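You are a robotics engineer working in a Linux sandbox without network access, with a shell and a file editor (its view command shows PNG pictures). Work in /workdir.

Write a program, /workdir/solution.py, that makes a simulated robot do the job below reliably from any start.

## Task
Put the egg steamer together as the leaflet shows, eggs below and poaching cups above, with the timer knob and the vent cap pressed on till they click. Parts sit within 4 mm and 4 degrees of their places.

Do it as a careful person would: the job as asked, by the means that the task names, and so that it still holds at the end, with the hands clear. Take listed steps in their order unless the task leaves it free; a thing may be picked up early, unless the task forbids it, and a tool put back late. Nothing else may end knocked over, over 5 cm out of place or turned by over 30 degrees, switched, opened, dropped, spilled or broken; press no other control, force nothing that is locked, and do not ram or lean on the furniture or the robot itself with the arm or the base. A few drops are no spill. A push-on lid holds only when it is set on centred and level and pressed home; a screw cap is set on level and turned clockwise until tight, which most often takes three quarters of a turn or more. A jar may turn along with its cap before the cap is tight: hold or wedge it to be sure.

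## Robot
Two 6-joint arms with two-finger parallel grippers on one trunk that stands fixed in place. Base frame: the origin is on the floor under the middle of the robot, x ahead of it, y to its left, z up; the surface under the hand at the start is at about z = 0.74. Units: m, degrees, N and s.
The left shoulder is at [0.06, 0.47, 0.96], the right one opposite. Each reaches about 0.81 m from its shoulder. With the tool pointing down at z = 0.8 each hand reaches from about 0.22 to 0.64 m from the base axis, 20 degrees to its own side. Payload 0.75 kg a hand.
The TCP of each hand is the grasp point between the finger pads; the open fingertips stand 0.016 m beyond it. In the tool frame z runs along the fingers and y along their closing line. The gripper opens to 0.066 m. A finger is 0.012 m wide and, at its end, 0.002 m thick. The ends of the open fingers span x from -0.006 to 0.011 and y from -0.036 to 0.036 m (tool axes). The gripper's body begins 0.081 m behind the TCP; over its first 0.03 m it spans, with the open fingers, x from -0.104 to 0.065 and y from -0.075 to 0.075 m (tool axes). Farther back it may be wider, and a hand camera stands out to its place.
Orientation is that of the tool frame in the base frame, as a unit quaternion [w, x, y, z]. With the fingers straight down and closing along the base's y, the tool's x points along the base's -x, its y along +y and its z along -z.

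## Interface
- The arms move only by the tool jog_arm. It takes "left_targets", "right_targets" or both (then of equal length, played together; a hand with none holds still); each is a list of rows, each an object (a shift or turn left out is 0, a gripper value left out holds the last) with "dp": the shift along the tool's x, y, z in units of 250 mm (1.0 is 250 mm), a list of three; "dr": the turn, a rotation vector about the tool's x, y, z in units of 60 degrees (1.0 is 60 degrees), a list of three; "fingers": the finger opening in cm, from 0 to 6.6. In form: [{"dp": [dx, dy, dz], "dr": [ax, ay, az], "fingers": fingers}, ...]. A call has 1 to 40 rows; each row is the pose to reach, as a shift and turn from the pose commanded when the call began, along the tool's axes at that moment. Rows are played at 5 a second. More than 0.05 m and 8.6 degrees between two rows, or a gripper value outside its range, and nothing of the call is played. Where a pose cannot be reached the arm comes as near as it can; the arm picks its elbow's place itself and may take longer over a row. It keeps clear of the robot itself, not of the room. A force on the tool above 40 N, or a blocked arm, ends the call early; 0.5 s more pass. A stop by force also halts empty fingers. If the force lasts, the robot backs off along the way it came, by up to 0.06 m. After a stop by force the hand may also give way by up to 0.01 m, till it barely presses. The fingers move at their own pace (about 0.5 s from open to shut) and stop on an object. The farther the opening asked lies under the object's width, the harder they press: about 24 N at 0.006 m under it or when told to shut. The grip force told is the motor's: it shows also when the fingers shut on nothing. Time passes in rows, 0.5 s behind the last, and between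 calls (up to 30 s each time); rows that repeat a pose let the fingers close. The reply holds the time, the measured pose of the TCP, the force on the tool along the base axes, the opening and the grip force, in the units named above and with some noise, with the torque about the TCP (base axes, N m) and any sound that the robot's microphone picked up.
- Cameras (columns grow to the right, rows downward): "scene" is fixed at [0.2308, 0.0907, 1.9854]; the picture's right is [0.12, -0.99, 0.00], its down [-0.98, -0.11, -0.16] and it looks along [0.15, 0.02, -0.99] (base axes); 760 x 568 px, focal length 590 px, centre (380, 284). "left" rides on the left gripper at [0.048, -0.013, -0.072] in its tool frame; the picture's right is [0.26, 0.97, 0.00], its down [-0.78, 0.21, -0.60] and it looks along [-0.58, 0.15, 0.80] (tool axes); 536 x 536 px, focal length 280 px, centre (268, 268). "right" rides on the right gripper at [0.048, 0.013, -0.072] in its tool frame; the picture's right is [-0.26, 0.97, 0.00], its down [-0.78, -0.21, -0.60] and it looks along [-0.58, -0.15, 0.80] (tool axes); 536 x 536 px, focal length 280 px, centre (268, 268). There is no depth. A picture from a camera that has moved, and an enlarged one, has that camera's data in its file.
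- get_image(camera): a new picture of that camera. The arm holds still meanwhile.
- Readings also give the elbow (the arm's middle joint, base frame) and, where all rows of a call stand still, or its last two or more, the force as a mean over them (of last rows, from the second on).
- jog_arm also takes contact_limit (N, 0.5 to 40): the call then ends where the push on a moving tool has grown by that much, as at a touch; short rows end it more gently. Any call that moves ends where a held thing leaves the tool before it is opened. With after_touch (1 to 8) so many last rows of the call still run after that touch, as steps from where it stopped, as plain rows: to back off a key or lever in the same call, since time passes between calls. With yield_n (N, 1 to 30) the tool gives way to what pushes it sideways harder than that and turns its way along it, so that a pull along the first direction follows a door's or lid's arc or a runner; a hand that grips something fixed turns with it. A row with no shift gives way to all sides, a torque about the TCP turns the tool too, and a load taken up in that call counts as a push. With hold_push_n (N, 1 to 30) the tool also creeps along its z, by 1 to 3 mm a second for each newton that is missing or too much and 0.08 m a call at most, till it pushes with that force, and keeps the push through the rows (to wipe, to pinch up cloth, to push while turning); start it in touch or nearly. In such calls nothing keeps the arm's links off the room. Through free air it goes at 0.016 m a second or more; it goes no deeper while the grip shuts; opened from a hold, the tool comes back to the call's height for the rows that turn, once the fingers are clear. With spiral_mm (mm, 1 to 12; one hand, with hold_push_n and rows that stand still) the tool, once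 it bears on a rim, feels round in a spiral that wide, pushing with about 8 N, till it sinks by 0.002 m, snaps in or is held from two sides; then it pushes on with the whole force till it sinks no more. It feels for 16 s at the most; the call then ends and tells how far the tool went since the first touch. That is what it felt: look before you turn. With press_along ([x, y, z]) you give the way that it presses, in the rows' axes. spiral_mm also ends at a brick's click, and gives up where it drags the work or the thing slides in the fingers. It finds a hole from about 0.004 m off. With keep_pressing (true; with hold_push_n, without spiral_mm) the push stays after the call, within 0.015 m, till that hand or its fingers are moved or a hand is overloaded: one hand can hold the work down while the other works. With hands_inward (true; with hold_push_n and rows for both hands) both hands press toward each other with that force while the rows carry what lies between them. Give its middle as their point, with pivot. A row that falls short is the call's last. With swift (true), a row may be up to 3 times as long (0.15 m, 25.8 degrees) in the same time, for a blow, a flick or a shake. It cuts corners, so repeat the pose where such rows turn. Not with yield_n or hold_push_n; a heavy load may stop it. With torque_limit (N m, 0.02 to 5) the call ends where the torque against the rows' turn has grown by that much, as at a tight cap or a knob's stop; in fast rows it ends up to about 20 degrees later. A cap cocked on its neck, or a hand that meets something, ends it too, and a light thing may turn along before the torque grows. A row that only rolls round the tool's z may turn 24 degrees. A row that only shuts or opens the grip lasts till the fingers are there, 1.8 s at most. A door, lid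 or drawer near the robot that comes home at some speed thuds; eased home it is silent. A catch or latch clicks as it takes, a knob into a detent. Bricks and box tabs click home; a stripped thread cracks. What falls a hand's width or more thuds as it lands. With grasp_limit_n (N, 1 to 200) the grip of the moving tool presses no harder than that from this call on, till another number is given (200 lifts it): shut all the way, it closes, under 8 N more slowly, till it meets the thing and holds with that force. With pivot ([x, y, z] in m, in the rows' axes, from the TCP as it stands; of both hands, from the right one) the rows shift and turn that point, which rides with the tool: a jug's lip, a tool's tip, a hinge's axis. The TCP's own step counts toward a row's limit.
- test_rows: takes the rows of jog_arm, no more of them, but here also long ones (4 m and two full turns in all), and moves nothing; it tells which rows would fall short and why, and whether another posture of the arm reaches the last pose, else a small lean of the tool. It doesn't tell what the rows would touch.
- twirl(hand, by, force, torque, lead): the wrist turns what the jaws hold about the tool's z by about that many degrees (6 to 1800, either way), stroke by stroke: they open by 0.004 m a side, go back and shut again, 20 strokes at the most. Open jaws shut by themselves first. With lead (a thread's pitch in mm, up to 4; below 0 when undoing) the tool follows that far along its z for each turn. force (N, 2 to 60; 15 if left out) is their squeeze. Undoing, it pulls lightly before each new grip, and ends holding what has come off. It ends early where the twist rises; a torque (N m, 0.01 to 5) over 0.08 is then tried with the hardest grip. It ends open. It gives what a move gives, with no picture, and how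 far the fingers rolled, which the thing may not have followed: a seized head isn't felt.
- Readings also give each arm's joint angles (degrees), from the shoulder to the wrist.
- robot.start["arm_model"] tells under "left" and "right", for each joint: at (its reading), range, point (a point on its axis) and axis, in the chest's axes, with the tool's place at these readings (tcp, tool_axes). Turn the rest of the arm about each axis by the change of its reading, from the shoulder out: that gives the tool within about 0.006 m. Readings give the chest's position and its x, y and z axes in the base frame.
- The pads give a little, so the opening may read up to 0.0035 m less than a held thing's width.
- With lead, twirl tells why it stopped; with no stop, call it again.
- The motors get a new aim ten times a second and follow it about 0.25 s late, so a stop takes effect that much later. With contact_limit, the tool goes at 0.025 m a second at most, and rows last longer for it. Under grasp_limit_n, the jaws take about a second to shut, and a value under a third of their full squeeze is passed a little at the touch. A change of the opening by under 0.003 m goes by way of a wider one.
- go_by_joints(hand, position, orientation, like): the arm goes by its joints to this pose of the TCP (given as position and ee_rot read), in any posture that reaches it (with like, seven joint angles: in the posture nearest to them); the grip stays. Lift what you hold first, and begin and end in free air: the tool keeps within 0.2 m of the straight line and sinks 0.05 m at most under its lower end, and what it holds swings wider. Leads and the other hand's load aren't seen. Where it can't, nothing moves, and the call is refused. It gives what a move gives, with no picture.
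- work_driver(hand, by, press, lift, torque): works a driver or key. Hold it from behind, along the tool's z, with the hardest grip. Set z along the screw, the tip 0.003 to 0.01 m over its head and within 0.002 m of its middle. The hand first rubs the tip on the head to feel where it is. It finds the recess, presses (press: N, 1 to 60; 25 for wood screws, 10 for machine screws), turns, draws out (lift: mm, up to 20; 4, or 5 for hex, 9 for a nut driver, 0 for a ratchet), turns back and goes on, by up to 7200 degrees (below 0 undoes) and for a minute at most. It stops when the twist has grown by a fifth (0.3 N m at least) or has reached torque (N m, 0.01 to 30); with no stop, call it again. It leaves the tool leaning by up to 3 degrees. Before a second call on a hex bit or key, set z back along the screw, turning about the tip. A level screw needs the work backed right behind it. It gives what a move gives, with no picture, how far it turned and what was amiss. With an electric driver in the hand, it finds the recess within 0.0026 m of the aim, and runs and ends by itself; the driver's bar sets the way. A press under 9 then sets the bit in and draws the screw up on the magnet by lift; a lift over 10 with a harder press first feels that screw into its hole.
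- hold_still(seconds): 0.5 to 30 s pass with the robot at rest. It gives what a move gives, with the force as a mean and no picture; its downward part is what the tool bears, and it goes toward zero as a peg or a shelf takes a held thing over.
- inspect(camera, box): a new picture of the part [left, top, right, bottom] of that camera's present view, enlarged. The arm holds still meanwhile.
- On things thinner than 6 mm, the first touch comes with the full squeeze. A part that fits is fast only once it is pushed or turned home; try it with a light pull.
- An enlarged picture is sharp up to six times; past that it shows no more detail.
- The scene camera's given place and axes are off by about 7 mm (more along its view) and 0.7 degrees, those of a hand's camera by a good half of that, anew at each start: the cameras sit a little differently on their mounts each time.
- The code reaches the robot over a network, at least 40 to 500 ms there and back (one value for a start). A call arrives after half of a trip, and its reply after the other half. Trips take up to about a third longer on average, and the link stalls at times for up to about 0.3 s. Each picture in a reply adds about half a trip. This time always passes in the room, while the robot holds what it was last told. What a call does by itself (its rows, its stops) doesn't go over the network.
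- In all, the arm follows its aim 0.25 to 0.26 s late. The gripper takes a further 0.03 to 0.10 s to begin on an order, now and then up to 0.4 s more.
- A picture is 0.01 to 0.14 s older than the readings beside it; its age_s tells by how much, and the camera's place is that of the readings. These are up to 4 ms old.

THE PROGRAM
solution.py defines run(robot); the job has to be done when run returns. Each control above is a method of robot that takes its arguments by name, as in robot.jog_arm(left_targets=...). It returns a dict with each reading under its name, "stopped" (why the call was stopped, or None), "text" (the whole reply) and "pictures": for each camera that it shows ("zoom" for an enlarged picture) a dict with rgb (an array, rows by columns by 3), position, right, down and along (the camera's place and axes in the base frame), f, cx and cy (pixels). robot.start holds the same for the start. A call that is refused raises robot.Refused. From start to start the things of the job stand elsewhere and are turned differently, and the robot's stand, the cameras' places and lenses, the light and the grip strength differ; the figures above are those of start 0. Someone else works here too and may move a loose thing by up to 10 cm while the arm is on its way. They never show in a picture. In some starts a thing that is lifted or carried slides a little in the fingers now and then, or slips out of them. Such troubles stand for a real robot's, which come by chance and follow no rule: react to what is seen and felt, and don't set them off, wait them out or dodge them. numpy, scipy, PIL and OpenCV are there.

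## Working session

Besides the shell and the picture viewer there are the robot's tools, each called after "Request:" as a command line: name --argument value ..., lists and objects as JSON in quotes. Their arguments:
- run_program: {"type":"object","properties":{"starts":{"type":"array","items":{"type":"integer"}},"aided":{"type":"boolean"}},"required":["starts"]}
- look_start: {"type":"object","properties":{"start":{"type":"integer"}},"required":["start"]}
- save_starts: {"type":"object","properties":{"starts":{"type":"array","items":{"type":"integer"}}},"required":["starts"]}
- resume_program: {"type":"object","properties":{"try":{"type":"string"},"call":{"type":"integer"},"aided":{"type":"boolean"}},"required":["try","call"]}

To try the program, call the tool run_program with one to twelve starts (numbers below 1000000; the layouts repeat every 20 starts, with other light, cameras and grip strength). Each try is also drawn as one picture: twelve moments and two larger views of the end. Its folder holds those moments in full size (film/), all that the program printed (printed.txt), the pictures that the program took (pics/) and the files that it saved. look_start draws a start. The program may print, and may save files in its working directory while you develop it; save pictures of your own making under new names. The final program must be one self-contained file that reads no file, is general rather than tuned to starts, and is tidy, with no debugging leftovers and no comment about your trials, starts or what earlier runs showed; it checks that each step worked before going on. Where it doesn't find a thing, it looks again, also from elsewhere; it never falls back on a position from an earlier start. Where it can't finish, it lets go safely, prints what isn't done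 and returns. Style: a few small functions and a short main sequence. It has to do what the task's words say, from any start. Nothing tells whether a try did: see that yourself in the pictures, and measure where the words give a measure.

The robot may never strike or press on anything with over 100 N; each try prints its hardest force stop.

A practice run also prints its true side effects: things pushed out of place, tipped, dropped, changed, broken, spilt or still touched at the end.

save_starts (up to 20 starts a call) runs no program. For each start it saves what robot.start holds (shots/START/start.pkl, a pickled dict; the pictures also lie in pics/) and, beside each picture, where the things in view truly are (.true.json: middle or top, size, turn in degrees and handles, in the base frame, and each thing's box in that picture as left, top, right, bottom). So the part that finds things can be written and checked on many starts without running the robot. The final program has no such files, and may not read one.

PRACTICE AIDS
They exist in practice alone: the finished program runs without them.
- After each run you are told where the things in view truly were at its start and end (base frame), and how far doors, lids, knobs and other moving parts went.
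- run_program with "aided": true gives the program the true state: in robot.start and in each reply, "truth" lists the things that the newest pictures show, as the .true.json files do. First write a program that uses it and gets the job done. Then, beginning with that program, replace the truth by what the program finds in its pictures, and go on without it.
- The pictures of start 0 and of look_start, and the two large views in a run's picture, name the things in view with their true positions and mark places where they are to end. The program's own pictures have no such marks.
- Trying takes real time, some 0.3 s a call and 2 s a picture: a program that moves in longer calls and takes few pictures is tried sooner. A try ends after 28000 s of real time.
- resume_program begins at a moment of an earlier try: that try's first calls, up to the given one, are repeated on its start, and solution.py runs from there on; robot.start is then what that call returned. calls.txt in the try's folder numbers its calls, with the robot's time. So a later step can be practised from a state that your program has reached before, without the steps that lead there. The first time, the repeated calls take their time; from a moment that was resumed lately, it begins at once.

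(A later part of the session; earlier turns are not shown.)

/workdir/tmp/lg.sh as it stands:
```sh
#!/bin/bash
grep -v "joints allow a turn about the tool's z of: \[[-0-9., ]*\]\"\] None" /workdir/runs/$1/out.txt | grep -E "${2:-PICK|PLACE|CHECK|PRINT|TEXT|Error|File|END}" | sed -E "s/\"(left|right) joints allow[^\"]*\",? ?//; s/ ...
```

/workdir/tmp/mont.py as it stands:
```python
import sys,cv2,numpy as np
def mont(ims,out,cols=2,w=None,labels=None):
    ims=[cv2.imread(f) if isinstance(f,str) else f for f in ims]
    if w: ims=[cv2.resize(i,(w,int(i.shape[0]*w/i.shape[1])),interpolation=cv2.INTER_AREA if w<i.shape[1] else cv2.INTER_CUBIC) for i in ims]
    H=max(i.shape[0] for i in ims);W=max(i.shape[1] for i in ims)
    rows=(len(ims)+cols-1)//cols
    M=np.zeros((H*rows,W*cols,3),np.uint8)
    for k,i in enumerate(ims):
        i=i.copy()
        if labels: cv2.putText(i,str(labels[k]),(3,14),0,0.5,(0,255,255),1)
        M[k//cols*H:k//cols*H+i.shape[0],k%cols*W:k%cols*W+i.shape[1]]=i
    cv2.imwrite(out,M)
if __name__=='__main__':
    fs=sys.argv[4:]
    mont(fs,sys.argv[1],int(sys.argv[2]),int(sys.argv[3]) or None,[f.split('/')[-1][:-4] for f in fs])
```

Request:
run_program --starts '[42,43]' --aided true

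```text
start 42: the program ran to its end; ended at 306 s after 163 calls; force stops 0; side effects: none; picture: runs/023_start42/film.png
truly, at the start (base frame, m): steamer base middle [0.53, -0.005, 0.772], turned -90.0 degrees; egg rack middle [0.338, 0.428, 0.781], turned -23.0 degrees; brown egg middle [0.424, 0.187, 0.766], turned 116.0 degrees; brown egg middle [0.298, -0.029, 0.778], turned 157.0 degrees; brown egg middle [0.327, -0.185, 0.778], turned -169.0 degrees; brown egg middle [0.433, 0.283, 0.778], turned 170.0 degrees; brown egg middle [0.406, -0.235, 0.76], turned -180.0 degrees; steam ring middle [0.557, 0.458, 0.78], turned -99.0 degrees; poaching tier middle [0.357, -0.361, 0.778], turned -90.0 degrees; poaching cup middle [0.611, 0.305, 0.765], turned -39.0 degrees; poaching cup middle [0.328, 0.253, 0.765], turned -142.0 degrees; poaching cup middle [0.304, 0.049, 0.765], turned -90.0 degrees; poaching cup middle [0.552, 0.179, 0.755], turned -25.0 degrees; domed lid middle [0.558, -0.407, 0.796], turned 96.0 degrees; water beaker middle [0.273, -0.113, 0.78], turned 35.0 degrees; vent cap middle [0.578, -0.172, 0.748], turned -162.0 degrees
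truly, at the end (base frame, m): steamer base middle [0.53, -0.005, 0.772], turned -90.0 degrees; egg rack middle [0.338, 0.428, 0.781], turned -23.0 degrees; brown egg middle [0.424, 0.184, 0.766], turned 111.0 degrees; brown egg middle [0.372, -0.059, 0.78], turned 148.0 degrees; brown egg middle [0.352, -0.145, 0.77], turned 101.0 degrees; brown egg middle [0.429, 0.321, 0.77], turned -175.0 degrees; brown egg middle [0.406, -0.235, 0.76], turned -180.0 degrees; steam ring middle [0.557, 0.458, 0.78], turned -99.0 degrees; poaching tier middle [0.357, -0.361, 0.778], turned -90.0 degrees; poaching cup middle [0.611, 0.305, 0.765], turned -39.0 degrees; poaching cup middle [0.328, 0.253, 0.765], turned -142.0 degrees; poaching cup middle [0.304, 0.049, 0.765], turned -90.0 degrees; poaching cup middle [0.552, 0.179, 0.755], turned -25.0 degrees; domed lid middle [0.558, -0.407, 0.796], turned 96.0 degrees; water beaker middle [0.273, -0.113, 0.78], turned 35.0 degrees; vent cap middle [0.578, -0.172, 0.748], turned -162.0 degrees
eview(kind)
            ~~~~~~~~~~^^^^^^^^^^^^^
  File "solution.py", line 1639, in next_route
    route = best_route(bench, parts, goals)
  File "solution.py", line 1634, in best_route
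    raise NoWay(f"there is no way to move the {parts[0].kind}")
<run_path>.NoWay: there is no way to move the cap

start 43: the program ran to its end; ended at 780 s after 305 calls; force stops 0; side effects: none; picture: runs/023_start43/film.png
truly, at the start (base frame, m): steamer base middle [0.58, 0.095, 0.772], turned -90.0 degrees; egg rack middle [0.394, 0.533, 0.781], turned -89.0 degrees; brown egg middle [0.609, 0.286, 0.76], turned 92.0 degrees; brown egg middle [0.494, 0.31, 0.76], turned 167.0 degrees; brown egg middle [0.422, 0.173, 0.781], turned -90.0 degrees; brown egg middle [0.422, 0.107, 0.781], turned -90.0 degrees; brown egg middle [0.394, -0.044, 0.77], turned 177.0 degrees; steam ring middle [0.638, 0.485, 0.78], turned 172.0 degrees; poaching tier middle [0.417, -0.23, 0.778], turned -90.0 degrees; poaching cup middle [0.573, 0.253, 0.755], turned -90.0 degrees; poaching cup middle [0.364, 0.403, 0.765], turned 34.0 degrees; poaching cup middle [0.449, -0.098, 0.765], turned 16.0 degrees; poaching cup middle [0.308, 0.002, 0.761], turned 92.0 degrees; domed lid middle [0.613, -0.23, 0.796], turned -90.0 degrees; water beaker middle [0.302, 0.158, 0.77], turned -166.0 degrees; vent cap middle [0.58, -0.075, 0.748], turned 142.0 degrees
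truly, at the end (base frame, m): steamer base middle [0.58, 0.095, 0.772], turned -90.0 degrees; egg rack middle [0.394, 0.533, 0.781], turned -89.0 degrees; brown egg middle [0.609, 0.286, 0.76], turned 92.0 degrees; brown egg middle [0.423, 0.04, 0.778], turned -89.0 degrees; brown egg middle [0.422, 0.173, 0.781], turned -90.0 degrees; brown egg middle [0.422, 0.107, 0.781], turned -90.0 degrees; brown egg middle [0.424, 0.307, 0.779], turned 4.0 degrees; steam ring middle [0.638, 0.485, 0.78], turned 172.0 degrees; poaching tier middle [0.417, -0.23, 0.778], turned -90.0 degrees; poaching cup middle [0.573, 0.253, 0.755], turned -90.0 degrees; poaching cup middle [0.364, 0.403, 0.765], turned 34.0 degrees; poaching cup middle [0.449, -0.098, 0.765], turned 16.0 degrees; poaching cup middle [0.308, 0.002, 0.761], turned 92.0 degrees; domed lid middle [0.613, -0.23, 0.796], turned -90.0 degrees; water beaker middle [0.302, 0.158, 0.77], turned -166.0 degrees; vent cap middle [0.58, -0.075, 0.748], turned 142.0 degrees
```

```bash
cd /workdir; tmp/lg.sh 023_start43 'PICK|PLACE|PRINT|identify knob|refit knob|grip|down' 140 | awk '$1>170'; cat tmp/p1.out
```

```text
 189.1 identify knob [320.9 68.2 759.8] 0.66 [59. 69. 71.] [63, 64, 65] 
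 189.1 PICK knob right [321. 68. 760.] tilt 0 lean 36 call 116 cpu 158
 278.3 refit knob True 0.65 [65.] moved [-0.5 0.5 -0.3 0.9 0.9 -0. ] [82] d002
 286.3 grip 0 ->34.8 33.4
 288.1 PLACE knob rest [340. -418. 758.] tilt 90 lean 54 call 123
 322.9 refit knob True 0.65 [57. 78. 0.] moved [-0.3 -1.2 -0.4 0.2 0.2 1.4] [83, 84, 85] d003
 327.7 refit knob True 0.62 [54. 74. 52.] moved [-0. -0. -0.2 0.2 0.2 -0.1] [86, 87, 88] d004
 330.9 down [-0.1 -0.3 -0.6] [0.1 0.2 -0.3]
 332.1 grip 54 ->53.9 0.1
 342.2 identify knob [341. -428.1 756.8] 0.73 [77. 59. 73.] [90, 91, 92] d005
 342.2 PICK knob right [341. -428. 757.] tilt 84 lean 3 call 143 cpu 263
 377.7 refit knob True 0.73 [73.] moved [-0.8 0.2 -0. -0.4 -0.4 0. ] [93] d006
 385.4 grip 0 ->34.5 33.1
 387.2 PLACE knob rest [486. -432. 758.] tilt 90 lean 9 call 150
 414.7 refit knob True 0.65 [68. 40. 65.] moved [0.6 0.2 1.1 -0.1 -0.1 -0.1] [94, 95, 96] d007
 417.8 refit knob True 0.68 [70. 46. 67.] moved [0.1 0.2 0. 0. 0. 0. ] [97, 98, 99] d008
 421.1 down [-0. 0.8 -0.1] [-0. -0. 0.2]
 422.4 grip 54 ->54.5 0.0
 435.1 identify knob [484.6 -425.3 756.8] 0.73 [75. 75. 64.] [101, 102, 103] d009
 435.1 PICK knob right [485. -425. 757.] tilt 92 lean 4 call 169 cpu 366
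 470.2 refit knob True 0.61 [61.] moved [-1.3 0.1 -0. 0.3 0.3 0.1] [104] d010
 475.8 grip 0 ->34.5 33.1
 477.6 PLACE knob rest [486. -418. 758.] tilt 90 lean 0 call 175
 503.9 refit knob True 0.68 [62. 0. 80.] moved [-0.8 0. -0. 0.6 -0.6 0.4] [105, 106, 107] d011
 508.9 refit knob True 0.69 [63. 0. 79.] moved [-0. -0. 0. -0. -0. -0.2] [108, 109, 110] d012
 512.1 down [-0.2 0.1 -1.3] [-0.1 0.1 -0.1]
 513.3 grip 54 ->54.5 0.1
 523.6 identify knob [476.3 -424.8 756.4] 0.70 [74. 68. 64.] [112, 113, 114] d013
 523.6 PICK knob right [476. -425. 756.] tilt 95 lean 1 call 194 cpu 468
 560.1 refit knob True 0.45 [45.] moved [-0.5 -0.1 0. 1. -1.1 0.8] [115] d014
 570.1 grip 0 ->33.6 32.9
 571.9 PLACE knob rest [611. -436. 758.] tilt 90 lean 6 call 202
 598.9 refit knob True 0.54 [44. 72. 59.] moved [0.3 0.3 0.2 1. -0. 1.5] [116, 117, 118] d015
 601.9 refit knob True 0.46 [41. 70. 44.] moved [-0.2 -0.1 -0.9 1.3 0. -0.6] [119, 120, 121] d016
 605.6 down [-0.2 -0.5 -0.8] [1.2 -0. -0.4]
 606.8 grip 54 ->54.5 0.0
 614.9 identify knob [610.5 -424.1 756.6] 0.70 [80. 61. 68.] [123, 124, 125] d017
 614.9 PICK knob right [610. -424. 757.] tilt 87 lean 45 call 220 cpu 498
 628.8 refit knob True 0.65 [65.] moved [-1. -0.2 -0.5 0.6 -0. -0.2] [126] d018
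 634.7 grip 0 ->34.2 32.9
 636.5 PLACE knob rest [402. -425. 740.] tilt 0 lean 42 call 226
 648.4 refit knob True 0.68 [58. 70. 83.] moved [1.5 0.2 0. 0.4 0.8 -0. ] [127, 128, 129] d019
 653.8 refit knob True 0.65 [55. 68. 80.] moved [0. -0.1 0. -0.1 0.2 -0. ] [130, 131, 132] d020
 657.1 down [-0.1 -0.2 -0.9] [-0.2 0.1 0. ]
 658.4 grip 54 ->54.2 0.1
 665.5 identify knob [402. -424.8 749.1] 0.75 [77. 72. 0.] [134, 135, 136] d021
 665.5 PICK egg left [387. -48. 770.] tilt 89 lean 18 call 245 cpu 511
 691.5 grip 0 ->54.8 15.6
 693.4 PLACE egg rest [416. 273. 781.] tilt 95 lean 5 call 253
 716.1 down [1. 0.5 0.4] [-1.1 -0.3 -0.1]
 718.9 grip 64 ->63.8 0.1
 726.2 PRINT endwise True
 726.2 PICK egg left [488. 306. 760.] tilt 88 lean 11 call 275 cpu 522
 745.8 grip 0 ->54.8 15.5
 747.7 PLACE egg rest [395. 17. 781.] tilt 95 lean 5 call 282
 767.0 down [0.5 0.4 -0.2] [-0.2 -0. 0.1]
 769.8 grip 64 ->63.8 0.1
 779.0 PRINT endwise True
20 99s knob: l30/29=10 beaker: r13/14~ l42/44=9 rack: l19/19=3 egg: l14/29=5 l48/47=9 l19/12u l46/47=8 r38/50> l12/11=4 r38/50> l6/5=4 SL2 ring: l3/3=2 tier: r4/3> l32/31=3 cup: l19/38=5 l35/35=6 l14/14=3 l9/8=3 SL3 lid: r3/4> l32/31=3 cap: r8/8> l27/26=15 SL10
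21 101s [egg]l0/0> [egg]r2/3> knob: r18/18=7 beaker: r33/33=4 rack: l16/23=3 egg: l36/36=7 r45/45=10 l18/18=6 l32/56=9 l3/8u l59/35=9 SL2 ring: l3/3=2 tier: r56/56=8 cup: l35/36=5 r41/42=6 l14/14=3 l3/5~ l45/35=5 SL3 lid: r60/60=8 cap: r1/0> l30/29=16 SL10
22 140s [egg]r0/0> [egg]r0/0> [egg]l0/0> knob: r0/0=4 beaker: r11/12=2 rack: l20/19=3 egg: l1/39=5 r24/24=6 l15/14=5 l21/21=6 r3/7u l55/39=9 SL2 ring: l3/3=2 tier: r36/36=4 cup: l33/33=5 r23/24=3 l14/15=3 l17/17=3 SL3 lid: r35/36=4 cap: r1/2> l30/30=16 SL10
23 179s knob: r26/27=9 beaker: r42/42=6 rack: l11/11=2 egg: l22/23=6 l45/44=10 l22/65=13 r34/54=9 [cup]l8/8> l4/10u l59/35=10 SL2 ring: l3/3=2 tier: r3/3> l48/47=6 cup: l2/26=4 l32/32=4 l9/8=2 l5/5=3 SL2 lid: r7/8> l24/23=2 cap: r21/21>(m0.6) l23/23=14 SL10
24 181s [egg]l0/0> knob: r0/0=5 beaker: r18/18=3 rack: l40/39=5 egg: r50/51=11 l32/32=5 r27/27=6 r29/30=7 l48/57=22 SL3 ring: l27/28=4 tier: r32/32=4 cup: r25/45=7 l29/29=4 r23/24=4 l16/32=4 SL4 lid: r36/36=4 cap: r0/0> r39/39=16 SL12
25 84s knob: r21/21=6 beaker: r35/36=4 rack: l20/19=3 egg: l33/32=7 r44/45=10 l35/54=9 l26/59=17 r19/8u l50/44=10 SL2 ring: l3/4=2 tier: r55/56=8 cup: l35/35=5 r41/42=6 l15/14=3 l6/11=3 SL3 lid: r60/60=8 cap: r0/0> l30/29=16 SL10
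26 160s knob: r0/0=5 beaker: r0/0=1 rack: l0/0> r40/40=4 egg: r41/42=8 r45/60=30(m0.6) r7/0u r46/48=8 r10/1u r41/54=8 l56/56>(m0.6) r18/18=5 SL3 ring: [cup]l8/9> l7/8> r28/28=3 tier: r31/32=4 cup: r27/45=5 r25/51=6 r23/24=4 l3/3> r18/18=3 SL4 lid: r35/36=4 cap: r35/36=24(m0.6) SL11
27 114s [egg]l0/0> knob: r3/3=5 beaker: r21/21=3 rack: l33/39=5 egg: r34/54=10 l32/32=7 r30/30=6 l33/53=10 r31/54=14 SL3 ring: l31/31=4 tier: r35/36=4 cup: r50/51=9 l33/32=5 r30/30=4 l29/29=5 SL4 lid: r33/40=4 cap: r0/0> r41/42=16 SL12
28 91s [egg]r3/3> knob: r18/17=8 beaker: r33/32=4 rack: l13/19=3 egg: l35/35=7 r45/44=10 l16/17=5 l12/7u l47/47=8 l23/65=24 SL2 ring: l3/3=2 tier: r55/55=7 cup: l13/38=4 r42/41=6 l15/14=3 l9/11=3 SL3 lid: r56/55=8 cap: l4/29=11 SL10
29 97s knob: r3/2=5 beaker: r27/26=3 rack: l36/35=5 egg: r50/47=13 l33/32=6 r29/30=6 l23/26u r50/44=9 l44/44=21 SL3 ring: l27/27=3 tier: r36/35=4 cup: r47/47=8 l29/29=4 r27/26=4 l29/29=4 SL4 lid: r39/39=4 cap: r4/5> r41/41=16 SL12
30 140s knob: r0/0=4 beaker: r12/12=2 rack: l19/19=3 egg: slide[-10.9 -30.1]=10 l55/56=48(m0.6) l14/14=4 r14/15=4 r1/27=4 l4/45=6 SL2 ring: l7/8=2 tier: r24/24=3 cup: r6/36=4 l14/14=3 l14/14=3 r42/42=7 SL3 lid: r27/28=3 cap: r30/30=24 SL10
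31 66s knob: r3/3=5 beaker: r17/18=3 rack: l35/36=4 egg: r50/51=10 l29/59=11 l9/0u r50/45=9 l49/54=11 l7/1u r46/48=10 SL3 ring: l27/27=3 tier: r32/32=4 cup: r24/45=6 l9/29=4 r24/24=3 r20/21=4 SL4 lid: r36/36=4 cap: r39/39=23(m0.6) SL12
32 125s [egg]r3/3> knob: r36/36> l32/33=10 beaker: l44/45=7 rack: l11/20=3 egg: l30/30=6 l48/48=10 l19/18=5 r28/60> l12/12=4 l25/4u(m0.6) l46/48=9 SL2 ring: l3/3=2 tier: [cap]r13/24> r4/3> l32/32=3 cup: l29/30=5 l29/30=5 l14/15=3 l11/45=5 SL2 lid: r7/8> l32/32=3 cap: r0/0> l27/27=15 SL10
33 187s [egg]l1/0> [egg]r11/12> knob: r36/35=12 beaker: r44/44=6 rack: l11/11=2 egg: l24/23=4 l20/20=9 l10/11=4 l9/8=4 l6/5=4 SL2 ring: l3/3=2 tier: r0/0> l28/27=3 cup: l26/26=4 l26/26=4 l9/8=2 l7/12~ l36/44=6 SL2 lid: r11/12> l28/27=3 cap: l39/38=28 SL10
34 279s [egg]l0/0> knob: [cup]r3/2> [cup]r2/2> [cup]r2/2> [cup]r2/2> [cup]r2/2> [cup]r2/2> [cup]r2/2> [cup]r2/2> [cup]r2/2> [cup]r2/2> FAIL the knob does not come to sit right
35 177s [egg]r0/0> [egg]r0/0> knob: r0/0>(m0.6) l56/57=32(m0.6) beaker: r32/33=5 rack: [cup]l0/0> [cup]l6/14> l0/0> r28/28=3 egg: r39/39=7 r41/42=9 r32/33=8 r15/15=5 r5/1u r50/45=8 SL3 ring: l0/0> r44/44=7 tier: r27/28=3 cup: r39/39=5 r42/42=7 l3/3> r21/21=3 l3/3> r15/15=3 SL3 lid: r31/32=3 cap: r33/33=26(m0.6) SL11
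36 160s knob: r3/3=5 beaker: r18/18=2 rack: l40/39=5 egg: r28/45=11 l33/32=7 r27/27=6 l11/9u l46/47=8 l49/61u(m0.6) r46/47=10 SL3 ring: l31/31=4 tier: r36/36=4 cup: r48/48=7 l10/32=4 r5/24=4 l29/29=6 SL4 lid: r36/36=4 cap: l0/2>(m0.6) r39/39=17 SL12
37 82s knob: r3/3=5 beaker: r18/18=3 rack: l40/40=5 egg: r13/51=13 l7/36=5 r17/45=14 l41/48=9 r28/57=13 SL3 ring: l31/32=4 tier: r36/36=4 cup: r48/48=8 l15/33=4 r24/24=4 l13/33=4 SL4 lid: r40/40=4 cap: r5/5> r39/39=16 SL12
38 84s [egg]l0/0> knob: r18/18=8 beaker: r36/36=4 rack: l20/20=3 egg: l33/33=6 r48/48=10 l36/54=8 l42/62=18 r16/10u l46/48=11 SL2 ring: l3/4=2 tier: r55/56=8 cup: l10/39=4 r44/45=6 l14/15=3 l11/12=3 SL3 lid: r60/60=8 cap: r17/17> l30/30=16 SL10
39 83s [egg]r0/0> [egg]r0/0> knob: r0/0=4 beaker: r5/6=2 rack: l0/0> r48/48=7 egg: r24/24=5 r48/48=10 r12/12=4 l34/54=8 l44/51>(m0.6) r6/6=4 SL2 ring: l0/0> r44/44=7 tier: r16/16=3 cup: r27/27=4 r24/24=4 r8/9=2 r27/27=5 SL2 lid: r19/20=2 cap: r30/30=21(m0.6) SL10
```

```bash
cd /workdir; R=runs/023_start43; python3 tmp/mont.py tmp/m.png 1 1300 $R/d005* $R/d009* $R/d017*;  python3 tmp/mont.py tmp/m2.png 4 400 $R/d006* $R/d010* $R/d014* $R/d018*
```

```text
(no output)
```

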